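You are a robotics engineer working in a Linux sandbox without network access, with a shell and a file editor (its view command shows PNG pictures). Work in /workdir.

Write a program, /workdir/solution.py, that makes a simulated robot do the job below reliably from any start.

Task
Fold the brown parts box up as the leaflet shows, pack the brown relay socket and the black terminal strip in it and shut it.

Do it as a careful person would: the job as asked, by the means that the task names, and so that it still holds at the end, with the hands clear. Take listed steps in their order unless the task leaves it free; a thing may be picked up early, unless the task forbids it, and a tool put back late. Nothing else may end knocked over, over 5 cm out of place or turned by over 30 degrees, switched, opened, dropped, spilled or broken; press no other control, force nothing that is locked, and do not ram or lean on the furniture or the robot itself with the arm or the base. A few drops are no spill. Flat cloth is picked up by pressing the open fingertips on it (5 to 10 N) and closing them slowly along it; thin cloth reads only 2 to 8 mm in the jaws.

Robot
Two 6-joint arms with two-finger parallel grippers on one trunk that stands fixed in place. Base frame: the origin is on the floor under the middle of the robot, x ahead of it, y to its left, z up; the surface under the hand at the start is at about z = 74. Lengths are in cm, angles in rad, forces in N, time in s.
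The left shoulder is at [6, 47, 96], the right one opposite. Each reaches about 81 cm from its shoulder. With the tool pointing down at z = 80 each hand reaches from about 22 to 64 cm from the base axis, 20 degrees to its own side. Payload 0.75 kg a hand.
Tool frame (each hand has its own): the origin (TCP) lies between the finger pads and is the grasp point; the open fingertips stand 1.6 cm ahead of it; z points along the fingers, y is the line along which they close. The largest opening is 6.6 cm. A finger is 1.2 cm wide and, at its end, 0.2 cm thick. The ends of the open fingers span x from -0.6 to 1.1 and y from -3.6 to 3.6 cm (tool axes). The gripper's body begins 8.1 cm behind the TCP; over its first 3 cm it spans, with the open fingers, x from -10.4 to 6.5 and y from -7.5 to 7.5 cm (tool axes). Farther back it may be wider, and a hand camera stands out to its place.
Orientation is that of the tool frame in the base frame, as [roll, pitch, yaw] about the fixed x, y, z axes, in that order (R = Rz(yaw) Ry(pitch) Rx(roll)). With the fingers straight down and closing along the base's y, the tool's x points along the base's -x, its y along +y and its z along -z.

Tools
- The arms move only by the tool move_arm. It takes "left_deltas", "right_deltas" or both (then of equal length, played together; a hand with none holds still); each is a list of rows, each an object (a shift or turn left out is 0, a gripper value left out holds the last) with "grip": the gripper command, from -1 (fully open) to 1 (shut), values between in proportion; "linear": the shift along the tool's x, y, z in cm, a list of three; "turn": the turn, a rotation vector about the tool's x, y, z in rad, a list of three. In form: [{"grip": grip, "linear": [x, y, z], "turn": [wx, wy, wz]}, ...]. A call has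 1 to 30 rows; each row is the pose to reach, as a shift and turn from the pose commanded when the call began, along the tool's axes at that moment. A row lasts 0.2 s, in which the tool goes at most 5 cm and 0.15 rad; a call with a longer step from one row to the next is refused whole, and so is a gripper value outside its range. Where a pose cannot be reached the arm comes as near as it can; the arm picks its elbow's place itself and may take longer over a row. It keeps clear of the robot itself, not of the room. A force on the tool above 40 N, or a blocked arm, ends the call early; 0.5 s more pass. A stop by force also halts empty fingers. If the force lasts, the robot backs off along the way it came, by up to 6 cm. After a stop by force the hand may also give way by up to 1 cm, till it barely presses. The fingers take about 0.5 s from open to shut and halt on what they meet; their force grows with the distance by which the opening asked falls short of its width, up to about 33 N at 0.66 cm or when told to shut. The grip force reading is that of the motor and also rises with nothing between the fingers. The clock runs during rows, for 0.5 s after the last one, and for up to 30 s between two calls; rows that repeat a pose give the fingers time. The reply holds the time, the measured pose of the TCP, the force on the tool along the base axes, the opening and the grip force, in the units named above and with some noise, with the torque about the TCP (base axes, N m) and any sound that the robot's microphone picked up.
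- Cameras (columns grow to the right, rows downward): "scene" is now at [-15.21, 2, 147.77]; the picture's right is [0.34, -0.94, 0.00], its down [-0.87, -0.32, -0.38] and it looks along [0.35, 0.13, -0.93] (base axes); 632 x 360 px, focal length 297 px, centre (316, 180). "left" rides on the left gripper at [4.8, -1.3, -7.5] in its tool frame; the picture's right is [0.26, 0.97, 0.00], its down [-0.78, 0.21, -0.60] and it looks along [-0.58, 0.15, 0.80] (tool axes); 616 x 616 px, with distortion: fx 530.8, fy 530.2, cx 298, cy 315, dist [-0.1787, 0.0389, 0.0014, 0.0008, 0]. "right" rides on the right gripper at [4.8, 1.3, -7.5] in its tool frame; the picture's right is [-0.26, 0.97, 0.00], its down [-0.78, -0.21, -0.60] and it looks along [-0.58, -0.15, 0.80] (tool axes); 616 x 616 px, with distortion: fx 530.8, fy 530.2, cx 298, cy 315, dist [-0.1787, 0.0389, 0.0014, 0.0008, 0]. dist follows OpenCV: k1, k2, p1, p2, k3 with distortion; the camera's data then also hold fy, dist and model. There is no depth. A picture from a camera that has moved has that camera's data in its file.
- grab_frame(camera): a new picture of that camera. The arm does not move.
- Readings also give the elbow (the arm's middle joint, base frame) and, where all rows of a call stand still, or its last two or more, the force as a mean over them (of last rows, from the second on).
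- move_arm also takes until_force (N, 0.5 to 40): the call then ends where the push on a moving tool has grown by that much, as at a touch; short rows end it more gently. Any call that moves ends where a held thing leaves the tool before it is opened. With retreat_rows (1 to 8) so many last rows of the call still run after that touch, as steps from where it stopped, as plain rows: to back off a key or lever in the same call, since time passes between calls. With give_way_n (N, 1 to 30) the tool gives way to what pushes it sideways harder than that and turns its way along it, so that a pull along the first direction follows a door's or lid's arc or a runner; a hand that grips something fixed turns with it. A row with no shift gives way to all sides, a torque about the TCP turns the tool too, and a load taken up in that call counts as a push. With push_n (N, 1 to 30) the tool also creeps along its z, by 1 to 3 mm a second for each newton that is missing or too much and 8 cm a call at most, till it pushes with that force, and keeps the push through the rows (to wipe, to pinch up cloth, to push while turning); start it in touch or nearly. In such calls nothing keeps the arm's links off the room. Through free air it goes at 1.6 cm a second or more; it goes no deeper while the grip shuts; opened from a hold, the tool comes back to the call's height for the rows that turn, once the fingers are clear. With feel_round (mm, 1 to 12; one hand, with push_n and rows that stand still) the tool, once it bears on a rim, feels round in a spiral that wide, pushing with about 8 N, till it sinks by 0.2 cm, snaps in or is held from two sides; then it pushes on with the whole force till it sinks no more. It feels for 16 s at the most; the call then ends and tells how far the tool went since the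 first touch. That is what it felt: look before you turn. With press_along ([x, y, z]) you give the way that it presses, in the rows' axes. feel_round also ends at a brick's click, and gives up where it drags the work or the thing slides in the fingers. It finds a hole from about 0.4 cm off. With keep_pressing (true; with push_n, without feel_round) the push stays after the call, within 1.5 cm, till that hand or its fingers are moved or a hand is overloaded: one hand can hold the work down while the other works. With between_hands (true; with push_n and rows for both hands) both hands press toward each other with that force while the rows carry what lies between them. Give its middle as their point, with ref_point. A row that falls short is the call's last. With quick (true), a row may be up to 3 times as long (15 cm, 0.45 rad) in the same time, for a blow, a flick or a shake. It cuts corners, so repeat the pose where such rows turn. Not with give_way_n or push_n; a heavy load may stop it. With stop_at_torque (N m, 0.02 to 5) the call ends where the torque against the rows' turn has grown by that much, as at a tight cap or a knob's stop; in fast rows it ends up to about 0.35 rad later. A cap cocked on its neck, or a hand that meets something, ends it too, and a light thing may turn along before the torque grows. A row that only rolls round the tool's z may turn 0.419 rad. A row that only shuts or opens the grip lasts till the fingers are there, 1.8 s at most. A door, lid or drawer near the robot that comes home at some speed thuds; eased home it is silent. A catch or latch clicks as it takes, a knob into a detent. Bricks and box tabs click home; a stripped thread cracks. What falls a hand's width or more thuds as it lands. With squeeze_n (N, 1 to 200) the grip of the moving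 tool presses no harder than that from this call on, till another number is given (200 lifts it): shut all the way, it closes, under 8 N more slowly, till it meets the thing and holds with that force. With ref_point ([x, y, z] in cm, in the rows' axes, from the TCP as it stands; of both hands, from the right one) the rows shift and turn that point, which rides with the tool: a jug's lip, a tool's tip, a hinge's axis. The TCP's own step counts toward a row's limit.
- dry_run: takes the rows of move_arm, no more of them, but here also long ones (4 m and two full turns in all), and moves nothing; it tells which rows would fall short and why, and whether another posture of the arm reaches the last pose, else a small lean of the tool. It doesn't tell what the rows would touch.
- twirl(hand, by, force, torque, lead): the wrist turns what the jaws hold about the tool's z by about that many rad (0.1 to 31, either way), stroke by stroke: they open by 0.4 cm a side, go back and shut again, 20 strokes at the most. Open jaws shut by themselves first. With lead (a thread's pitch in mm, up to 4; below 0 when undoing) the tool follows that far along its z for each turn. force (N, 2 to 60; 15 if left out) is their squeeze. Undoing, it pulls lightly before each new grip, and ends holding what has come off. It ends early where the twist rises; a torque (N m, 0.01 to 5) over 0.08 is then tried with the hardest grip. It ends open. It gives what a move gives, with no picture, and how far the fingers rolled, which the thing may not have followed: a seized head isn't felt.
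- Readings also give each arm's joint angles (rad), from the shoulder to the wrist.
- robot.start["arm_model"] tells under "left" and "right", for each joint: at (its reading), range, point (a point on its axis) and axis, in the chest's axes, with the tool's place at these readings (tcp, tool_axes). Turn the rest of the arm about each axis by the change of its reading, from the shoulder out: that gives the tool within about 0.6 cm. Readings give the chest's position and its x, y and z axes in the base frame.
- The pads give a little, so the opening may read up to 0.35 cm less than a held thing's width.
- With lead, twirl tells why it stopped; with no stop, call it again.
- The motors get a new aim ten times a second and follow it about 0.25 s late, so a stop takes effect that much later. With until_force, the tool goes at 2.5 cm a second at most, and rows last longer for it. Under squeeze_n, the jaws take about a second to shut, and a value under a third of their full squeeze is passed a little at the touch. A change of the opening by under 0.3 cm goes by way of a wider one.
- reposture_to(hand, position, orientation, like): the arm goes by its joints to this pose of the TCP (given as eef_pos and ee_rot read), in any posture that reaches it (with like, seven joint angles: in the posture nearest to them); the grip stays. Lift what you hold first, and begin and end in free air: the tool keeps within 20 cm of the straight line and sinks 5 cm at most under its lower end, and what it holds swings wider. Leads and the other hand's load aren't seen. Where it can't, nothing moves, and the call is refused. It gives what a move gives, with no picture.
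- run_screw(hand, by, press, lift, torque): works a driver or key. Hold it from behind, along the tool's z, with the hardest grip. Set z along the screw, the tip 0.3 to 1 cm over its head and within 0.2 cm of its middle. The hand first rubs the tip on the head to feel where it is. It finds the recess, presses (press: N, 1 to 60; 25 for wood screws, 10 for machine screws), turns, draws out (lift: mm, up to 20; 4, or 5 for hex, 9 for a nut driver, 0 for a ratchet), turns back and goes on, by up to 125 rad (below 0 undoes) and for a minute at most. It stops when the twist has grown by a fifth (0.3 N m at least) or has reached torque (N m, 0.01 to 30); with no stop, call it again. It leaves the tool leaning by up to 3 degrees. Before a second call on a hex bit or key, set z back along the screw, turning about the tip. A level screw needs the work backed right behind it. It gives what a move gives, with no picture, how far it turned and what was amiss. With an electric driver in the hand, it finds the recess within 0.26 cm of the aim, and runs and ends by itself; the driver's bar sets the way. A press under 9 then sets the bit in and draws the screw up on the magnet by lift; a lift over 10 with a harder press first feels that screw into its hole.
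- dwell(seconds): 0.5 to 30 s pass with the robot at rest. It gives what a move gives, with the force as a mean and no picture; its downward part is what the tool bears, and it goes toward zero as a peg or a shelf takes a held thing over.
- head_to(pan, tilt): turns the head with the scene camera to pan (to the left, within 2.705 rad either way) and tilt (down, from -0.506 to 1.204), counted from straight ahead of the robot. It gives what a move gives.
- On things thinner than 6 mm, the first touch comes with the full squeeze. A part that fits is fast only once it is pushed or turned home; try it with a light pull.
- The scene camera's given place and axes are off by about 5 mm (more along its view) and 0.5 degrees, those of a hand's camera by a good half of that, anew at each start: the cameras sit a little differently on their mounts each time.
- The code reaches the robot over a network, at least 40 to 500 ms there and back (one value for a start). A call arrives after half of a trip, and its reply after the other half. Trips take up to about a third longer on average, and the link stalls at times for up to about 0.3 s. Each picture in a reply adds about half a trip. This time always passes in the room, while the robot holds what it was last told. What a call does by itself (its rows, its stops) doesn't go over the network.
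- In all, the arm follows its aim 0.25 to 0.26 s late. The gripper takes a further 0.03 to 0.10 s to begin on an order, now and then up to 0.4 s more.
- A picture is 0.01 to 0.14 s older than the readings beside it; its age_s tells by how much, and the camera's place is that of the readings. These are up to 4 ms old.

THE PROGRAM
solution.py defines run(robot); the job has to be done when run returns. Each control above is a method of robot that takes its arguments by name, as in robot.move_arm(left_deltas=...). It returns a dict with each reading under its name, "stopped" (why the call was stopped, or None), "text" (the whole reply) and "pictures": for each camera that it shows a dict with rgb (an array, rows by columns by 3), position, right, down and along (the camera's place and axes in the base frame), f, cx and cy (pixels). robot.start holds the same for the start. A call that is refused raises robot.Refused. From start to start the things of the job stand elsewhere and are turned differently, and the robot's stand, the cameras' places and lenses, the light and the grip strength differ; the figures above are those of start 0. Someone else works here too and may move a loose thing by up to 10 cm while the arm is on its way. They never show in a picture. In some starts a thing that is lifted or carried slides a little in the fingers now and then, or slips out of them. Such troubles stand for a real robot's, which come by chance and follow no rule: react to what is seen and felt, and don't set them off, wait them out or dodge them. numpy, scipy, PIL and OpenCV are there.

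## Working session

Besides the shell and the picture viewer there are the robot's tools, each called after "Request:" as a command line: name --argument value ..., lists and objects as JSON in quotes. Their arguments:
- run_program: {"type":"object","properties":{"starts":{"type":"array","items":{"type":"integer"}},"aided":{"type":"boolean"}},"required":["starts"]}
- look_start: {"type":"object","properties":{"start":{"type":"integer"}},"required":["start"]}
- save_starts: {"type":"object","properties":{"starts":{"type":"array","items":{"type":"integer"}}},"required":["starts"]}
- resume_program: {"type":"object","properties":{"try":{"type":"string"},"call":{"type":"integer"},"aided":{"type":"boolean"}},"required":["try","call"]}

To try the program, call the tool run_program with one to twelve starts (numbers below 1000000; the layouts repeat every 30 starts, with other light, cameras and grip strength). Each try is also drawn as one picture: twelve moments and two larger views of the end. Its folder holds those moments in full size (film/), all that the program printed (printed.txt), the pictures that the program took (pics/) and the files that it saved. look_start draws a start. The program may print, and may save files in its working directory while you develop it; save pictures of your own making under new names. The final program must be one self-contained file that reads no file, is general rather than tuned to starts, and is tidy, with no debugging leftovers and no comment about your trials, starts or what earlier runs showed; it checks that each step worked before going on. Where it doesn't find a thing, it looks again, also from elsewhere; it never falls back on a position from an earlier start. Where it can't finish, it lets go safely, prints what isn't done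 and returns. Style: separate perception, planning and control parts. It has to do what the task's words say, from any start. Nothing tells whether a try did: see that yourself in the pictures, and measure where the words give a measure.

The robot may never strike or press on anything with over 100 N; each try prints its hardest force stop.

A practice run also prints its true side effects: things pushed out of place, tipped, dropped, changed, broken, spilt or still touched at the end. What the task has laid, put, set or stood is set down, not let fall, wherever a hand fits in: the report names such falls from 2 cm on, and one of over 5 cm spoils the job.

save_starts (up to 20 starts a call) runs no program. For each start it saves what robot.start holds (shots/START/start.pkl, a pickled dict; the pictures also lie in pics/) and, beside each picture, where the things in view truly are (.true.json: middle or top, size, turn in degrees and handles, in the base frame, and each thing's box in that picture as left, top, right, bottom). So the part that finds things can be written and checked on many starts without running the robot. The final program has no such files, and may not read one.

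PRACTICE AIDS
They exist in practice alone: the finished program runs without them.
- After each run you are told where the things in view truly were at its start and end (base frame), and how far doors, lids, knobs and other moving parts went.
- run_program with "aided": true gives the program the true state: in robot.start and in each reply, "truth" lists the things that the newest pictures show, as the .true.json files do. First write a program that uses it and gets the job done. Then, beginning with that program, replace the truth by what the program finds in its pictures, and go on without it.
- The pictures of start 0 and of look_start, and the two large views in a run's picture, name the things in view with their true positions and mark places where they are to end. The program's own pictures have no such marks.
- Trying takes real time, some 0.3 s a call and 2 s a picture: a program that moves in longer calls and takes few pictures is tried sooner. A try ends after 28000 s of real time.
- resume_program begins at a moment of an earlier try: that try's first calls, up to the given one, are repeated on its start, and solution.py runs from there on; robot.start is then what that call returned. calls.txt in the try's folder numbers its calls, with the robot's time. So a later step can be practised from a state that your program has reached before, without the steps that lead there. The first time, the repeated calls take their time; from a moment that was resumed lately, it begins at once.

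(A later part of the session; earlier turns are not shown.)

```bash
cd /workdir && ls -la . src dev && cat src/a_base.py
```

```text
.:
total 68
drwxr-xr-x  9 agent agent  4096 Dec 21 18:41 .
drwxr-xr-x 22 root  root   4096 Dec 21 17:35 ..
drwxr-xr-x  2 agent agent  4096 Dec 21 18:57 dev
drwxr-xr-x  2 agent agent  4096 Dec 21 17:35 pics
drwxr-xr-x 17 agent agent  4096 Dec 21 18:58 runs
drwxr-xr-x 32 agent agent  4096 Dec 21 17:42 shots
-rw-r--r--  1 agent agent 26830 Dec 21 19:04 solution.py
drwxr-xr-x  2 agent agent  4096 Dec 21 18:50 src
drwxr-xr-x  3 agent agent  4096 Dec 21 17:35 start0
drwxr-xr-x  3 agent agent  4096 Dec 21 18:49 tmp

dev:
total 116
drwxr-xr-x 2 agent agent 4096 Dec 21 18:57 .
drwxr-xr-x 9 agent agent 4096 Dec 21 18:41 ..
-rw-r--r-- 1 agent agent 1137 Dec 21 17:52 a2.py
-rw-r--r-- 1 agent agent 1199 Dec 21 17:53 a3.py
-rw-r--r-- 1 agent agent 2112 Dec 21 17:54 a4.py
-rw-r--r-- 1 agent agent 1082 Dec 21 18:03 a5.py
-rw-r--r-- 1 agent agent 1888 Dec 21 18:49 cal1.py
-rw-r--r-- 1 agent agent 1425 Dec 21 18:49 cal2.py
-rw-r--r-- 1 agent agent 3848 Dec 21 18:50 cal3.py
-rw-r--r-- 1 agent agent 5446 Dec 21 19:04 dry.py
-rw-r--r-- 1 agent agent  840 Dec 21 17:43 e1.py
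-rw-r--r-- 1 agent agent 2044 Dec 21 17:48 e2.py
-rw-r--r-- 1 agent agent 1949 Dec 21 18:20 e3.py
-rw-r--r-- 1 agent agent  922 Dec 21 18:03 e4.py
-rw-r--r-- 1 agent agent 3303 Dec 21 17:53 fit0.py
-rw-r--r-- 1 agent agent 1212 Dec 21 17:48 kin.py
-rw-r--r-- 1 agent agent 1509 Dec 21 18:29 lay.py
-rw-r--r-- 1 agent agent 2750 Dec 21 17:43 lib0.py
-rw-r--r-- 1 agent agent 6799 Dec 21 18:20 lib1.py
-rw-r--r-- 1 agent agent  502 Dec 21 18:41 mk.py
-rw-r--r-- 1 agent agent 1349 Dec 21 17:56 show.py
-rw-r--r-- 1 agent agent 1231 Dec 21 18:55 t1.py
-rw-r--r-- 1 agent agent  743 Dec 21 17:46 vis.py
-rw-r--r-- 1 agent agent 3976 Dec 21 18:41 wrap.py
-rw-r--r-- 1 agent agent 7482 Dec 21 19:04 x1.py
-rw-r--r-- 1 agent agent 1546 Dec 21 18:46 x2.py

src:
total 24
drwxr-xr-x 2 agent agent 4096 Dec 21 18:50 .
drwxr-xr-x 9 agent agent 4096 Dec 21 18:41 ..
-rw-r--r-- 1 agent agent 7579 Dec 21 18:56 a_base.py
-rw-r--r-- 1 agent agent 7793 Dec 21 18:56 c_control.py
import math

import cv2
import numpy as np
from scipy import ndimage
from scipy.optimize import least_squares
from scipy.spatial.transform import Rotation

# ======================================================================
# Geometry (cm, N, s; angles of folds and leans in degrees)
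# ======================================================================

UP = np.array([0.0, 0.0, 1.0])
NONE = np.zeros(3)
TABLE = 74.0
CARD = 0.3
OPEN = 6.6


def unit(v):
    v = np.asarray(v, float)
    return v / np.linalg.norm(v)


def sin(deg):
    return math.sin(math.radians(deg))


def cos(deg):
    return math.cos(math.radians(deg))


def wrap(deg, period=360.0):
    return (deg + period / 2) % period - period / 2


def rodrigues(axis, rad):
    x, y, z = axis
    c, s = math.cos(rad), math.sin(rad)
    k = 1 - c
    return np.array([[c + x * x * k, x * y * k - z * s, x * z * k + y * s],
                     [y * x * k + z * s, c + y * y * k, y * z * k - x * s],
                     [z * x * k - y * s, z * y * k + x * s, c + z * z * k]])


def turn(axis, deg):
    return rodrigues(axis, math.radians(deg))


def exp_rot(v):
    angle = math.sqrt(v[0] ** 2 + v[1] ** 2 + v[2] ** 2)
    return rodrigues(np.asarray(v) / angle, angle) if angle > 1e-14 else np.eye(3)


def log_rot(rot):
    return Rotation.from_matrix(rot).as_rotvec()


def nearest_rot(matrix):
    u, _, v = np.linalg.svd(matrix)
    return u @ v


def upright(x_axis):
    """Tool orientation with the fingers straight down and the tool's x along x_axis."""
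    x = unit([x_axis[0], x_axis[1], 0.0])
    return np.column_stack([x, np.cross(-UP, x), -UP])


def leaned(rot, toward, deg):
    """rot with the gripper's body leaned by deg toward a horizontal direction."""
    return turn(unit(np.cross(UP, toward)), deg) @ rot


def _panels():
    """The blank: name -> (parent, point on the crease, outward direction, outline).

    Its frame lies in the middle of the base: u points to the front wall, w = z x u.
    """
    def strip(u0, w0, u1, w1):
        return [(u0, -w0), (u1, -w1), (u1, w1), (u0, w0)]

    panels = {
        'base': (None, None, None, strip(-7.7, 9.15, 7.65, 9.15)),
        'front': ('base', (7.65, 0), (1, 0), strip(7.65, 9.25, 13.15, 9.25)),
        'top': ('front', (13.15, 0), (1, 0), strip(13.15, 9.1, 13.8, 9.0)),
        'inner': ('top', (13.8, 0), (1, 0), strip(13.8, 8.88, 19.25, 8.62)),
        'back': ('base', (-7.7, 0), (-1, 0), strip(-7.7, 9.25, -13.2, 9.25)),
        'lid': ('back', (-13.2, 0), (-1, 0), strip(-13.2, 8.6, -27.4, 8.6)),
        'flap': ('lid', (-27.4, 0), (-1, 0), strip(-27.4, 8.3, -32.15, 7.05)),
    }
    ear = [(7.3, 9.5), (13.33, 9.5), (13.33, 13.5), (11.3, 14.48), (7.3, 14.48)]
    wing = [(-13.68, 8.6), (-14.27, 10.12), (-15.3, 11.3), (-16.9, 12.46), (-18.92, 13.41),
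            (-24.95, 13.42), (-26.8, 8.6)]
    for s in (1, -1):
        panels['side', s] = ('base', (0, 9.15 * s), (0, s),
                             [(-7.3, 9.15 * s), (7.3, 9.15 * s), (7.3, 14.68 * s), (-7.3, 14.68 * s)])
        panels['wing', s] = ('lid', (0, 8.6 * s), (0, s), [(u, w * s) for u, w in wing])
        for e in (1, -1):
            panels['ear', s, e] = (('side', s), (7.3 * e, 0), (e, 0), [(u * e, w * s) for u, w in ear])
    return panels


PANELS = _panels()
NEAR, FAR = 1, -1      # sign of w
FRONT, BACK = 1, -1    # sign of u


class Box:
    """Where the box lies and how far each crease is folded."""

    def __init__(self, x, y, heading, folds=None):
        self.x, self.y, self.heading = float(x), float(y), float(heading)
        self.folds = dict(folds) if folds else {name: 0.0 for name in PANELS if name != 'base'}
        self.rot = turn(UP, self.heading)
        self.U, self.W = self.rot[:, 0], self.rot[:, 1]
        self.origin = np.array([self.x, self.y, TABLE])

    def placed(self, x, y, heading):
        return Box(x, y, heading, self.folds)

    def folded(self, folds):
        return Box(self.x, self.y, self.heading, {**self.folds, **folds})

    def at(self, u, w, z):
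        return self.origin + self.rot @ np.array([u, w, z], float)

    def frames(self):
        """For each panel (rot, shift) from flat coordinates (z = 0 in mid card) to the base frame."""
        frames = {'base': (self.rot, self.origin + CARD / 2 * UP)}
        for name, (parent, point, out, _) in PANELS.items():
            if parent:
                rot, shift = frames[parent]
                fold = turn((out[1], -out[0], 0), self.folds[name])
                pivot = np.array([point[0], point[1], 0.0])
                frames[name] = (rot @ fold, shift + rot @ (pivot - fold @ pivot))
        return frames

    def point(self, panel, u, w, z=0.0):
        rot, shift = self.frames()[panel]
        return rot @ np.array([u, w, z], float) + shift


JOINTS = [0, 1, 3, 4, 5, 6]


class Kinematics:
    """An arm's chain, in terms of its joint readings; offsets say how far the true angles differ."""

    def __init__(self, model, offsets=0.0):
        chest = np.array([0, 0, 96.0])
        self.model = model
        self.home = np.array(model['at'])[JOINTS] - offsets
        self.limits = np.array(model['range'])[JOINTS]
        self.points = np.array(model['point'])[JOINTS] + chest
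        self.axes = np.array([unit(model['axis'][j]) for j in JOINTS])
        self.tcp = np.array(model['tcp']) + chest
        self.tool = nearest_rot(np.array(model['tool_axes']).T)
        self.shoulder = self.points[1]

    def chain(self, q):
        """TCP, tool orientation, and the joints' axes and places."""
        rot, shift, axes, points = np.eye(3), np.zeros(3), [], []
        for axis, point, angle in zip(self.axes, self.points, q - self.home):
            axes.append(rot @ axis)
            points.append(rot @ point + shift)
            step = rodrigues(axis, angle)
            shift = shift + rot @ (point - step @ point)
            rot = rot @ step
        return rot @ self.tcp + shift, rot @ self.tool, np.array(axes), np.array(points)

    def forward(self, q):
        pos, rot, axes, points = self.chain(q)
        return pos, rot, np.vstack([np.cross(axes, pos - points).T, axes.T])

    def inverse(self, pos, rot, q):
        """Joint angles near q for a pose, and whether they reach it."""
        q = np.array(q, float)
        weight = np.array([1, 1, 1, 20, 20, 20.0])
        for _ in range(40):
            p, r, jac = self.forward(q)
            error = np.r_[pos - p, log_rot(rot @ r.T)] * weight
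            if np.linalg.norm(error) < 2e-3:
                break
            jac = jac * weight[:, None]
            step = np.linalg.solve(jac.T @ jac + 0.3 * np.eye(6), jac.T @ error)
            q = np.clip(q + step * min(1, 0.4 / np.abs(step).max()), *self.limits.T)
        return q, np.linalg.norm(error) < 0.05 and q[2] > 0.15

    def posture(self, pos, rot):
        """The plainest joint angles for a pose (wrist least twisted), or None if it is out of reach."""
        reach = pos - 20 * rot[:, 2] - self.shoulder
        rest = self.tcp - self.shoulder
        swing = math.atan2(reach[1], reach[0]) - math.atan2(rest[1], rest[0])
        found = []
        for twist, roll in ((0, 0), (0, 2.2), (0, -2.2), (1.3, -1.3), (-1.3, 1.3)):
            q, reached = self.inverse(pos, rot, [self.home[0] + swing * self.axes[0][2], 0.6, 1.7, twist, 0.7, roll])
            if reached:
                found.append(q)
                if abs(q[3]) < 1.6 and abs(q[5]) < 2.7:
                    break
        return min(found, key=lambda q: abs(q[3]) + 3 * max(0, abs(q[5]) - 2.7), default=None)
```

```bash
cd /workdir && cat src/c_control.py dev/wrap.py
```

```text
# ======================================================================
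# Control
# ======================================================================

class Trouble(Exception):
    """A step did not go as it should."""


class Way:
    """A waypoint: TCP pose, opening, and the force that the fingertips are to exert there."""

    def __init__(self, pos, rot, gap, force=NONE):
        self.pos, self.rot, self.gap, self.force = np.asarray(pos, float), rot, gap, force

    def but(self, shift=NONE, gap=None, force=None):
        return Way(self.pos + shift, self.rot, self.gap if gap is None else gap,
                   self.force if force is None else force)

    def tip(self, toward=None):
        return self.pos + tip_offset(self.rot, self.gap, toward)

    def turned(self, pivot, rot):
        return Way(pivot + rot @ (self.pos - pivot), rot @ self.rot, self.gap, self.force)


def tip_offset(rot, gap, toward=None):
    """From the TCP to the tip of the finger on the side `toward` (None: midway between the tips)."""
    side = 0.0 if toward is None else np.sign(rot[:, 1] @ toward)
    return rot @ np.array([0.27, side * gap / 2, 1.6])


def tip_at(point, rot, gap, toward=None, force=NONE):
    return Way(point - tip_offset(rot, gap, toward), rot, gap, force)


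def interpolate(start, ways, step):
    rows = []
    for way in ways:
        spin = log_rot(start.rot.T @ way.rot)
        count = max(1, math.ceil(max(np.linalg.norm(way.pos - start.pos) / step, np.linalg.norm(spin) / 0.125,
                                     abs(way.gap - start.gap) / 2.2) - 1e-6))
        push = np.linalg.norm(way.force - start.force)
        count = max(count, math.ceil((np.linalg.norm(way.pos - start.pos) + 0.35 * push) / 3.6))
        for t in np.arange(1, count + 1) / count:
            rows.append(Way(start.pos + t * (way.pos - start.pos), start.rot @ exp_rot(t * spin),
                            start.gap + t * (way.gap - start.gap), start.force + t * (way.force - start.force)))
        start = way
    return rows


class Arm:
    """One arm. Its commands lead the wanted pose by the joints' friction and by the wanted force."""

    FRICTION_LOW = np.array([-3, -16, -9, -4, -4, -6]) * 1e-3
    FRICTION_HIGH = np.array([3, 9, 10, 4, 2, 6]) * 1e-3
    STIFFNESS = np.array([85, 220, 220, 25, 55, 10]) * 100.0   # N cm / rad

    def __init__(self, body, name):
        self.body, self.name = body, name
        self.nominal = self.kin = Kinematics(body.reading['arm_model'][name])
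        self.way = Way(NONE, np.eye(3), OPEN)
        self.resync()

    def read(self, key):
        return self.body.reading[f'{self.name}_{key}']

    def read_pose(self):
        return np.array(self.read('eef_pos')), Rotation.from_euler('xyz', self.read('ee_rot')).as_matrix()

    def measured_joints(self):
        return self.nominal.inverse(*self.read_pose(), np.array(self.read('joint angles'))[JOINTS])[0]

    def measured(self):
        return Way(*self.kin.forward(self.measured_joints())[:2], self.read('finger_gap'))

    def resync(self):
        self.way = self.measured().but(gap=self.way.gap)
        self.command = self.read_pose()
        self.q = self.measured_joints()
        self.lead = np.zeros(6)

    def calibrate(self, offsets):
        self.kin = Kinematics(self.nominal.model, offsets)
        self.way = Way(*self.kin.forward(self.q)[:2], self.way.gap, self.way.force)

    def solve(self, rows):
        """Joint angles along rows, or None if one of them is out of reach."""
        q, path = self.q, []
        for way in rows:
            q, reached = self.kin.inverse(way.pos, way.rot, q)
            if not reached:
                return None
            path.append(q)
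        return path

    def deltas(self, rows, joints):
        pos0, rot0 = self.command
        deltas = []
        for way, q in zip(rows, joints):
            self.lead = np.clip(self.lead + 3 * (q - self.q), self.FRICTION_LOW, self.FRICTION_HIGH)
            jac = self.kin.forward(q)[2]
            torque = jac[:3].T @ way.force + jac[3:].T @ np.cross(1.6 * way.rot[:, 2], way.force)
            aim = np.clip(q + self.lead + torque / self.STIFFNESS, *self.kin.limits.T)
            pos, rot, _ = self.nominal.forward(aim)
            deltas.append({'grip': float(np.clip(1 - 2 * way.gap / OPEN, -1, 1)),
                           'linear': (rot0.T @ (pos - pos0)).tolist(), 'turn': log_rot(rot0.T @ rot).tolist()})
            self.command, self.way, self.q = (pos, rot), way, q
        return deltas

    def go(self, *ways, step=3.5, rest=0, **options):
        rows = interpolate(self.way, ways, step)
        self.body.play({self: rows + rows[-1:] * rest}, **options)

    def route(self, way):
        """Rows to a far pose, along a straight line in joint space."""
        goal = self.kin.posture(way.pos, way.rot)
        if goal is None:
            raise Trouble(f'the {self.name} hand cannot reach')
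        fine = [self.kin.forward(q)[:2] for q in np.linspace(self.q, goal, 21)]
        pace = max(max(np.linalg.norm(b[0] - a[0]) / 3.8, np.linalg.norm(log_rot(a[1].T @ b[1])) / 0.135)
                   for a, b in zip(fine, fine[1:]))
        count = max(1, math.ceil(20 * max(pace, np.abs(goal - self.q).max() / 20 / 0.25)))
        return [Way(*self.kin.forward(q)[:2], way.gap) for q in np.linspace(self.q, goal, count + 1)[1:]]

    def travel(self, way, *then, step=3.5):
        self.body.play({self: self.route(way) + interpolate(way, then, step)})

    def settle(self, tolerance=0.15):
        """Take out what the joints' friction has left of the way."""
        for _ in range(2):
            if np.linalg.norm(self.measured().pos - self.way.pos) < tolerance:
                return
            miss = self.q - self.measured_joints()
            lead = np.where(miss > 0, np.maximum(self.lead + miss, 0.8 * self.FRICTION_HIGH),
                            np.minimum(self.lead + miss, 0.8 * self.FRICTION_LOW))
            self.lead = np.where(np.abs(miss) < 0.0008, self.lead, lead)
            self.go(self.way)

    def press(self, way, force, **options):
        """Come down on what lies at way and bear on it with that force."""
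        self.go(way.but(force=-force * UP), step=0.5, rest=1, **options)
        height = self.measured().pos[2] - way.pos[2]
        if abs(height) > 0.15:
            self.go(self.way.but(shift=height * UP))
        return height


class Body:
    """The robot with both arms; plays rows and keeps the last readings."""

    def __init__(self, robot):
        self.robot, self.reading = robot, robot.start
        self.left, self.right = Arm(self, 'left'), Arm(self, 'right')

    def play(self, rows, **options):
        count = max(len(r) for r in rows.values())
        rows = {arm: r + r[-1:] * (count - len(r)) for arm, r in rows.items()}
        joints = {arm: arm.solve(r) for arm, r in rows.items()}
        for arm in rows:
            if joints[arm] is None:
                raise Trouble(f'the {arm.name} hand cannot reach')
        for k in range(0, count, 30):
            deltas = {f'{arm.name}_deltas': arm.deltas(rows[arm][k:k + 30], joints[arm][k:k + 30]) for arm in rows}
            self.reading = self.robot.move_arm(**deltas, **options)
            if self.reading['stopped'] or 'out of reach' in self.reading['text']:
                for arm in rows:
                    arm.resync()
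                raise Trouble(f'a move ended early: {self.reading["stopped"] or "out of reach"}')

    def both(self, left, right, step=3.5, **options):
        self.play({self.left: interpolate(self.left.way, left, step),
                   self.right: interpolate(self.right.way, right, step)}, **options)

    def wait(self, seconds):
        self.reading = self.robot.dwell(seconds=seconds)


# ---------------- development harness (not part of the final program) ----------------
import pickle, base64, json, time as _time
np.set_printoptions(precision=2, suppress=True, linewidth=200)
FAKE = False
RESUME = None
TN = {'right side': ('side', 1), 'left side': ('side', -1), 'right front ear': ('ear', 1, 1), 'left front ear': ('ear', -1, 1),
      'right back ear': ('ear', 1, -1), 'left back ear': ('ear', -1, -1), 'front wall': 'front', 'wall top': 'top', 'inner wall': 'inner',
      'back wall': 'back', 'lid': 'lid', 'right lid wing': ('wing', 1), 'left lid wing': ('wing', -1), 'lid flap': 'flap'}
def short(k):
    return k[:2] if isinstance(k, str) else k[0][0] + 'NF'[k[1] < 0] + ('fb'[k[2] < 0] if len(k) > 2 else '')
class Spy:
    def __init__(s, robot):
        s.r = robot; s.start = robot.start; s.n = 0; s.T = {}; s.k = 0; s.Refused = robot.Refused; s.t = 0; s.take(robot.start); s.fresh = {}
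    def take(s, r):
        t = r.get('truth'); t = t['things'] if isinstance(t, dict) else t or []
        s.fresh = {x['name']: x for x in t}; s.T.update(s.fresh)
    def __getattr__(s, name):
        f = getattr(s.r, name)
        def call(**kw):
            r = f(**kw); s.n += 1; s.t = r.get('t', s.t)
            if name == 'grab_frame': s.take(r)
            else:
                s.last = r
                extra = [l for l in r['text'].split('\n') if l and not l.startswith(('t:', 'left_', 'right_', 'chest', 'head', 'truth')) and 'joints allow' not in l]
                if extra and name == 'move_arm': print(f'  >>[{s.n}]', ' | '.join(extra)[:250])
            return r
        return call
    def true_box(s, old=None):
        t = s.T['brown parts box']; b = Box(t['centre'][0], t['centre'][1], t['yaw'] - 90, old.folds if old else None)
        b.heading = wrap(b.heading)
        for n, x in s.fresh.items():
            if n[16:] in TN: b.folds[TN[n[16:]]] = x['now']
        return b
    def snap(s, cam, tag, old=None):
        r = s.grab_frame(camera=cam); s.k += 1
        if FAKE: return old
        pickle.dump({'pic': r['pictures'][cam], 'truth': list(s.fresh.values()), 'tag': tag, 'cam': cam, 'all': s.T,
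                     'read': {k: v for k, v in s.last.items() if k not in ('pictures', 'truth')}}, open(f'p{s.k:03d}.pkl', 'wb'))
        b = s.true_box(old); seen = {TN.get(n[16:]) for n in s.fresh}; t = s.T['brown parts box']
        print(f'#{s.k} t{s.t:.0f} {tag}: ({b.x:.1f},{b.y:.1f},{b.heading:.0f}' + (f',tilt{t["tilt"]}' if t['tilt'] else '') + ')',
              ' '.join(f'{short(k)}={v:.0f}' for k, v in b.folds.items() if abs(v) > 1.5 and k in seen))
        return b
def rep(arm, tag=''):
    m = arm.measured()
    print(f"  {tag} {arm.name[0]} e{m.pos - arm.way.pos} r{np.degrees(log_rot(m.rot @ arm.way.rot.T)).round(1)} F{arm.read('wrist_force')} g{m.gap}")
def save_state(job, stage):
    spy = job.body.robot; job.body.robot = None; rd = job.body.reading
    job.body.reading = {k: v for k, v in rd.items() if k not in ('pictures', 'truth')}
    st = dump_state(job)
    job.body.robot = spy; job.body.reading = rd
    if not FAKE: pickle.dump((st, stage, spy.n, spy.T, spy.k), open(f'state_{stage}.pkl', 'wb'))
    print(f'== {stage} call {spy.n} t{spy.t:.0f}')
def dump_state(job):
    import io
    class P(pickle.Pickler):
        def reducer_override(s, o):
            if isinstance(o, type) and globals().get(o.__name__) is o and o.__module__ == Box.__module__: return eval, (o.__name__,)
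            return NotImplemented
    f = io.BytesIO(); P(f).dump(job); return f.getvalue()
def load_state(robot):
    import io
    class U(pickle.Unpickler):
        def find_class(s, m, n):
            return (lambda name: globals()[name]) if n == 'eval' else super().find_class(m, n)
    st, stage, n, T, k = pickle.loads(base64.b64decode(RESUME))
    job = U(io.BytesIO(st)).load(); spy = Spy(robot); spy.T = T; spy.k = k; spy.n = n; spy.last = job.body.reading; job.body.robot = spy
    return job, stage
```

```bash
cd /workdir && cat dev/x1.py dev/mk.py dev/dry.py dev/show.py
```

```text
class Job:
    def __init__(s, robot):
        s.body = Body(robot); s.box = robot.true_box(); s.y = -19.0
        if not FAKE:
            s.body.right.calibrate(np.radians([0.05,-0.63,1.25,1.79,-2.65,0.97])); s.body.left.calibrate(np.radians([0.99,0.07,0.02,-1.12,-1.82,2.11]))
    def see(s, tag, cam='scene'):
        s.box = s.body.robot.snap(cam, tag, s.box)
    def hold_way(s, u, w, x, lean, gap):
        return tip_at(s.box.at(u, w, CARD + 0.3 * abs(sin(lean))), leaned(upright(x), x, lean), gap)
    def hold(s, arm, way, force=15):
        arm.travel(way.but(8 * UP), way.but(0.8 * UP)); arm.settle(0.3); arm.press(way, force)
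    def lift(s, arm, by=9):
        arm.go(arm.way.but(0.6 * UP, force=NONE), arm.way.but(by * UP, force=NONE))
    def drag(s, arm, x, y, heading):
        b = s.box; goal = b.placed(x, y, heading); way = arm.way
        spun = way.turned(way.tip(), goal.rot @ b.rot.T)
        end = way.turned(b.origin, goal.rot @ b.rot.T).but(goal.origin - b.origin)
        pull = way.force + 0.5 * abs(way.force[2]) * unit(end.pos - spun.pos)
        arm.go(spun, spun.but(force=pull), end.but(force=pull), end.but(force=pull), end, step=1.5)
        s.box = goal; rep(arm, 'drag')
    def move(s, x, y, heading, u=-5):
        R = s.body.right
        s.hold(R, s.hold_way(u, 0, -s.box.U, 0, OPEN), 9); s.drag(R, x, y, heading); s.lift(R); s.see('moved')
    def park(s, u=15):
        s.body.left.travel(s.hold_way(u, 0, s.box.U, 40, 4.5).but(8 * UP))
    def pick(s, arm, crease, out, length, rot, angle=45):
        rot = leaned(rot, out, 2.3); axis = np.cross(out, UP)
        down = tip_at(crease + (length + 0.6) * out, rot, OPEN, out)
        arm.travel(down.but(8 * UP), down.but(0.8 * UP)); arm.settle(); h = arm.press(down.but(0.1 * UP), 16); rep(arm, f'down {h:.2f}')
        arm.go(arm.way.but(gap=length - 0.65), squeeze_n=14); rep(arm, 'squeeze')
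        pivot = arm.measured().tip(-out); way = arm.way.but(force=-12 * UP)
        arm.go(*[way.turned(pivot, turn(axis, a)) for a in np.linspace(0, angle, 9)[1:]], step=1); rep(arm, 'up'); s.see('picked', arm.name)
        arm.go(arm.way.but(0.5 * UP, force=NONE), arm.way.but(1.5 * UP, OPEN, NONE), squeeze_n=200, rest=1)
    def side(s, side, dwell):
        L, R = s.body.left, s.body.right; b = s.box; out = side * b.W; u0 = -4.0
        s.pick(R, b.at(u0, side * 9.15, 0), out, 5.53, upright(-b.U))
        rot = leaned(leaned(upright(-b.U), -b.U, 30), out, 4)
        def at(r, z, force=NONE): return tip_at(b.at(u0, side * (9.15 + r), z), rot, OPEN, out, force)
        def edge(a, depth): return at(5.55 * cos(a), max(0, 5.55 * sin(a) - depth), 3 * (-sin(a) * out + cos(a) * UP) - 2 * out)
        R.go(R.way.but(3 * UP)); R.travel(at(6.7, 5)); s.box.folds['side', side] = 16; s.see('again', 'right'); b = s.box
        s.hold(L, s.hold_way(5.5, -0.5 - 1.5 * side, turn(UP, 15) @ b.U, 40, 4.5)); R.go(at(6.5, 0.45), step=1.5); R.settle(0.2)
        def face(a):
            across = -sin(a) * out + cos(a) * UP
            return at(4.1 * cos(a) + 0.15 * sin(a), 4.1 * sin(a) + 0.15 - 0.15 * cos(a), 4 * across)
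        R.go(at(5.4, 0.4), *[edge(a, 1.3) for a in range(20, 80, 8)], *[face(a) for a in range(85, 136, 10)], step=1.0)
        R.go(face(140).but(force=2 * face(140).force)); rep(R, 'flat'); s.see('flat', 'right')
        if dwell: s.body.wait(dwell)
        R.go(*[face(a).but(force=NONE) for a in range(125, 89, -15)], at(3, 5), at(3.5, 8))
        s.box.folds['side', side] = 88; s.see('side', 'right')
    def ear(s, side, end, dwell):
        b = s.box; arm = s.body.right; out = side * b.W
        rot = upright(-b.U); z = 3.0
        def at(du, w_in, w_out, z=z): return tip_at(b.at(end * (7.3 + du), side * (9.15 + w_in), z), rot, w_out - w_in, -out)
        start = at(3.6, 4.0, 4.0)
        arm.travel(start.but(6 * UP), start)
        arc = [at(3.8 * cos(a), -3.8 * sin(a), min(3.0, 6.5 - 3.8 * sin(a))) for a in range(0, 136, 15)]
        arm.go(*arc, step=1.0); rep(arm, 'round'); s.see('round', arm.name)
        arm.go(at(-3.6, -1.5, 1.2), at(-3.8, -0.15, -0.15), step=1.0, rest=2); rep(arm, 'pinch'); s.see('pinch', arm.name)
        if dwell: s.body.wait(dwell)
        arm.go(at(-3.8, -2, 1.5), at(-3.8, -3.5, 2), at(-3.8, -3.5, 2, 9))
        s.box.folds['ear', side, end] = 88; s.see('ear', arm.name)

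    def front_tip(s, a, b, r, w):
        return s.box.folded({'front': a, 'top': b / 2, 'inner': b / 2}).point('inner', 13.8 + r, w, -CARD / 2)

    def a_place(s):
        L, R = s.body.left, s.body.right
        s.body.robot.head_to(pan=0, tilt=0.9)
        L.travel(Way([30, 25, 98], upright([0, 1, 0]), 4.5)); s.move(34.5, s.y, 90)
    def b_far(s):
        s.park(); s.side(FAR, 6)
    def c_near(s):
        s.lift(s.body.left); s.park(); s.move(40, s.y, 90); s.side(NEAR, 15)
    def d_ears(s):
        L, R = s.body.left, s.body.right
        s.lift(L); s.park(); s.move(36.5, s.y, 90); s.hold(L, s.hold_way(17.5, 0, s.box.U, 42, OPEN))
        s.ear(NEAR, BACK, 0); s.ear(NEAR, FRONT, 2); s.ear(FAR, BACK, 5); s.ear(FAR, FRONT, 2)
    def e_front(s):
        L, R = s.body.left, s.body.right
        s.lift(L); s.park(28); s.move(30, s.y, 90, -2); b = s.box
        s.pick(R, b.at(13.8, 0, 0), b.U, 5.45, upright(b.W), 40); R.go(R.way.but(6 * UP)); s.see('inner')
    def f_raise(s):
        L, R = s.body.left, s.body.right; b = s.box
        s.hold(R, s.hold_way(-2, 1, b.U, -12, 4.5), 12)
        rot = leaned(upright(b.W), b.U, 28); w = -1.5
        def at(p, force=NONE): return tip_at(p, rot, 0, None, force)
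        start = at(b.at(20.5, w, 0.5))
        L.travel(start.but(8 * UP), start); L.settle(0.2)
        L.go(at(b.at(18.8, w, 0.5)), *[at(s.front_tip(a, 14 + 0.8 * a, 4.2, w)) for a in range(10, 51, 10)], step=1); rep(L, 'half'); s.see('half')
        L.go(*[at(s.front_tip(a, 14 + 0.8 * a, 4.2, w), -3 * b.U) for a in range(60, 91, 10)], step=1); rep(L, 'up'); s.see('up')
        s.body.wait(4); L.go(L.way.but(3 * UP + 2 * b.U, force=NONE), L.way.but(6 * UP + 10 * b.U, force=NONE))
        s.box.folds.update(front=45, top=22, inner=22); s.see('raised')
        s.drag(R, 30, s.y + 9, 90); s.see('shift'); s.see('shift', 'left')
    def g_roll(s):
        L, R = s.body.left, s.body.right; b = s.box; w = -1.5
        rot = leaned(upright(b.W), b.W, 10); a0 = b.folds['front']; b0 = b.folds['top'] + b.folds['inner']
        def at(a, c, gap, force=NONE): return tip_at(s.front_tip(a, c, 2.9, w), rot, gap, -b.U, force)
        start = at(a0, b0, 2).but(2.5 * b.U)
        L.travel(start.but(4 * UP), start)
        L.go(at(a0 + 10, b0 + 15, 3), at(70, 75, 5), at(82, 85, 6, -3 * b.U), at(90, 95, 6, -3 * b.U - 2 * UP), step=1); rep(L, 'flat'); s.see('flat')
        L.go(at(90, 115, 5, -3 * UP), at(90, 135, 3.4, -3 * UP), step=1); rep(L, '135'); s.see('135')
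        L.go(at(90, 155, 2.2), at(90, 180, 0.9), step=1, rest=1); rep(L, '180'); s.see('180')
        L.go(L.way.but(gap=0), rest=2); rep(L, 'pinch'); s.see('pinch')
        L.go(L.way.but(gap=3.5), L.way.but(8 * UP, gap=3.5)); s.see('done'); s.see('done', 'left')


def run(robot):
    global JOB
    stages = [k for k in sorted(vars(Job)) if k[1] == '_' and k[0] != '_']
    if RESUME:
        JOB, first = load_state(robot); stages = stages[stages.index(first):]
    else:
        JOB = Job(Spy(robot))
    for k in stages:
        save_state(JOB, k)
        if k[0] > LAST: break
        getattr(JOB, k)()
    else: save_state(JOB, 'end')
LAST = 'z'
# build solution.py: mk.py file... [resume=RUN:stage]
import sys,glob,base64,pickle
fs=[a for a in sys.argv[1:] if '=' not in a]; s=''.join(open(f).read() for f in fs)
for a in sys.argv[1:]:
    if a.startswith('resume='):
        run,stage=a[7:].split(':'); d=glob.glob(f'/workdir/runs/{run}*')[0]; raw=open(f'{d}/state_{stage}.pkl','rb').read()
        s+=f'\nRESUME={base64.b64encode(raw)!r}\n'; print('resume',d.split('/')[-1],'call',pickle.loads(raw)[2])
open('/workdir/solution.py','w').write(s)
# offline stand-in: arm follows exactly; catches crashes, unreachable poses, near collisions
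import sys,pickle,json,numpy as np,os,io,contextlib
src=open('/workdir/solution.py').read(); G={'__name__':'sol'}; exec(src,G); G['RESUME']=None
from scipy.spatial.transform import Rotation as Rot
G['Arm'].STIFFNESS=G['Arm'].STIFFNESS*1e6; G['Arm'].FRICTION_LOW=G['Arm'].FRICTION_HIGH=np.zeros(6)
n=sys.argv[1]; os.makedirs('/workdir/tmp/dry',exist_ok=True); os.chdir('/workdir/tmp/dry')
BOX={'rail':((-2,2),(-7.5,7.5),(-10.5,-7.8)),'motor':((-2.6,2.6),(-3.4,3.4),(-23,-10.5)),'cam':((4,6.5),(0.1,2.5),(-9.4,-7)),'stalk':((2,5),(0,1.8),(-10.2,-8.8)),'d405':((-11,-7),(-2.5,2.5),(-14,-9.4)),'brk':((-7,-2.5),(-1.5,1.5),(-14.5,-12))}
def grid(b): return np.stack(np.meshgrid(*[np.linspace(a,c,max(2,int((c-a)/1.5)+1)) for a,c in b]),-1).reshape(-1,3)
PTS={k:grid(b) for k,b in BOX.items()}; NAMES=np.concatenate([[k]*len(v) for k,v in PTS.items()]); ALL=np.vstack(list(PTS.values()))
def fing(g):
    return np.array([[x,s*y,1.6-d] for d in np.arange(0,9.5,1.0) for s in(1,-1) for x in(-.15-.41*min(d,7),.7+.26*min(d,7)) for y in(g/2+.07*d,g/2+.2+.43*min(d,6))])
def sdf(P,b):
    b=np.array(b); d=np.abs(P-b.mean(1))-(b[:,1]-b[:,0])/2; return np.linalg.norm(np.maximum(d,0),axis=1)+np.minimum(d.max(1),0)
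FOOT=float(os.environ.get('FOOT',52))
class Fake:
    class Refused(Exception): pass
    def __init__(s):
        s.start=pickle.load(open(f'/workdir/shots/{n}/start.pkl','rb'))
        T={t['name']:t for c in('scene','right','left') for t in json.load(open(f'/workdir/shots/{n}/pics/000_{c}.true.json'))['things']}
        s.start['truth']=list(T.values()); s.cur=dict(s.start); s.K={h:G['Kinematics'](s.start['arm_model'][h]) for h in('left','right')}; s.calls=0
        s.st={h:(np.array(s.cur[h+'_eef_pos']),Rot.from_euler('xyz',s.cur[h+'_ee_rot']).as_matrix(),6.6,np.array(s.cur[h+'_joint angles'])[G['JOINTS']]) for h in s.K}
    def check(s,hs):
        out={}
        def note(k,d,names):
            i=d.argmin(); k=k+':'+names[i]
            if d[i]<out.get(k,9): out[k]=d[i]
        W={}
        for h,(p,R,g,q) in s.st.items():
            F=fing(g); J=s.K[h].chain(q)[3]; arm=np.linspace(J[3]+(J[3]-J[4])*1.5,J[4],12)
            W[h]=(np.vstack([np.vstack([ALL*[1,1 if h=='right' else -1,1],F])@R.T+p,arm]),np.r_[NAMES,['finger']*len(F),['arm']*12],np.r_[np.zeros(len(ALL)+len(F)),np.full(12,3.5)])
        for h in hs:
            P,N,r=W[h]; o='left' if h=='right' else 'right'; p,R,g,q=s.st[o]; Q=(P-p)@R*[1,1 if o=='right' else -1,1]; nf=N!='finger'
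            for k,b in BOX.items(): note(f'{h[0]}~{k}',sdf(Q,b)-r,N)
            note(f'{h[0]}~fing',np.linalg.norm(P[:,None]-W[o][0][W[o][1]=='finger'],axis=2).min(1)-r,N)
            note(f'{h[0]}~arm',np.linalg.norm(P[:,None]-W[o][0][W[o][1]=='arm'],axis=2).min(1)-r-3.5,N)
            note(h[0]+'~plat',sdf(P,((-50,17.5),(-70,70),(78,84)))-r,N); note(h[0]+'~table',(P[:,2]-74-r)[nf],N[nf])
            note(h[0]+'~leaf',np.where(P[:,2]<102,(FOOT+(P[:,2]-74)*19.3/26.5-P[:,0])*.81,9)-r,N)
            job=G.get('JOB')
            if job and job.box:
                for k,(rot,sh) in job.box.frames().items():
                    if abs(rot[2,2])>0.999 and sh[2]<74.3: continue
                    O=np.array(G['PANELS'][k][3]); b=((O[:,0].min(),O[:,0].max()),(O[:,1].min(),O[:,1].max()),(-.15,.15))
                    note(f'{h[0]}~{G["short"](k)}',(sdf((P-sh)@rot,b)-r)[nf],N[nf])
        return out
    def move_arm(s,**kw):
        s.cur=dict(s.cur,text='',stopped=None); s.calls+=1; hs=[h for h in s.K if h+'_deltas' in kw]; S0=dict(s.st); worst={}
        for i in range(len(kw[hs[0]+'_deltas'])):
            for h in hs:
                r=kw[h+'_deltas'][i]; p0,R0=S0[h][:2]; pp,RR,_,q=s.st[h]
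                p=p0+R0@r['linear'];R=R0@G['exp_rot'](r['turn']); q,ok=s.K[h].inverse(p,R,q)
                assert i<30 and np.linalg.norm(p-pp)<=5 and np.linalg.norm(G['log_rot'](RR.T@R))<=0.15,('step',np.linalg.norm(p-pp))
                s.st[h]=(p,R,(1-r['grip'])*3.3,q)
            for k,v in s.check(hs).items(): worst[k]=min(v,worst.get(k,9))
        for h in hs:
            p,R,g,q=s.st[h]; s.cur[h+'_eef_pos']=list(p);s.cur[h+'_ee_rot']=list(Rot.from_matrix(R).as_euler('xyz'));s.cur[h+'_joint angles']=list(np.insert(q,2,0)); s.cur[h+'_finger_gap']=round(g,2)
        bad=sorted([(v,k) for k,v in worst.items() if v<float(os.environ.get('TOL',1.5))])[:4]
        if bad:
            f=sys._getframe(); names=[]
            while f:
                if f.f_globals is G and f.f_code.co_name not in('call','play','go','run','<lambda>'): names.append(f'{f.f_code.co_name}')
                f=f.f_back
            print('!!',s.calls,'<'.join(names[:2]),' '.join(f'{k}={v:.1f}' for v,k in bad))
        s.cur['t']=round(s.cur['t']+0.2*(i+1)+0.65,1); return s.cur
    def grab_frame(s,camera): return dict(s.start,t=s.cur['t'])
    def head_to(s,**k): return dict(s.cur,text='')
    def dwell(s,seconds): s.cur=dict(s.cur,t=s.cur['t']+seconds); return s.cur
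f=Fake(); G['FAKE']=True
o=io.StringIO()
try:
    with contextlib.redirect_stdout(o): G['run'](f)
    end=f"dry ok t {f.cur['t']} calls {f.calls}"
except Exception:
    import traceback; end=''.join(l for l in traceback.format_exc().splitlines(True) if 'File' in l or not l.startswith(' '))[-600:]
print('\n'.join(l for l in o.getvalue().split('\n') if l.startswith(('!!','==')) or len(sys.argv)>2)); print(end)
import sys,glob,pickle,numpy as np,cv2
d=sorted(glob.glob('/workdir/runs/*'))[-1] if sys.argv[1]=='-' else glob.glob(f'/workdir/runs/{sys.argv[1]}*')[0]
fs=sorted(glob.glob(d+'/p[0-9]*.pkl'))
if len(sys.argv)>2:
    ids=[]
    for a in sys.argv[2:]:
        ids+=list(range(int(a.split('-')[0]),int(a.split('-')[-1])+1))
    fs=[f for f in fs if int(f[-7:-4]) in ids]
S=400; ims=[]
sys.path.insert(0,'/workdir/dev'); from vis import project
for f in fs:
    D=pickle.load(open(f,'rb')); im=D['pic']['rgb']
    if D['cam']=='scene':
        t=[x for x in D['truth'] or [] if x['name'].startswith('brown parts box') and 'centre' in x]
        c=np.array(D['centre']) if 'centre' in D else np.mean([x['centre'] for x in t],0) if t else np.array([38,-10,74])
        u,v=project(D['pic'],c+[0,0,5]).astype(int); u=int(np.clip(u,90,632-90)); v=int(np.clip(v,90,270))
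        im=cv2.resize(im[v-90:v+90,u-90:u+90],(S,S),interpolation=cv2.INTER_CUBIC)
    else: im=cv2.resize(np.rot90(im,2).copy(),(S,S),interpolation=cv2.INTER_AREA)
    im=(255*(im/255.)**0.8).astype(np.uint8).copy()
    cv2.putText(im,f"{int(f[-7:-4])} {D['cam'][0]} {D['tag']}",(4,18),0,0.6,(255,0,0),2); ims.append(im)
n=min(4,len(ims))
while len(ims)%n: ims.append(ims[0]*0)
cv2.imwrite('/workdir/tmp/s.png',np.vstack([np.hstack(ims[i:i+n]) for i in range(0,len(ims),n)])[...,::-1])
```

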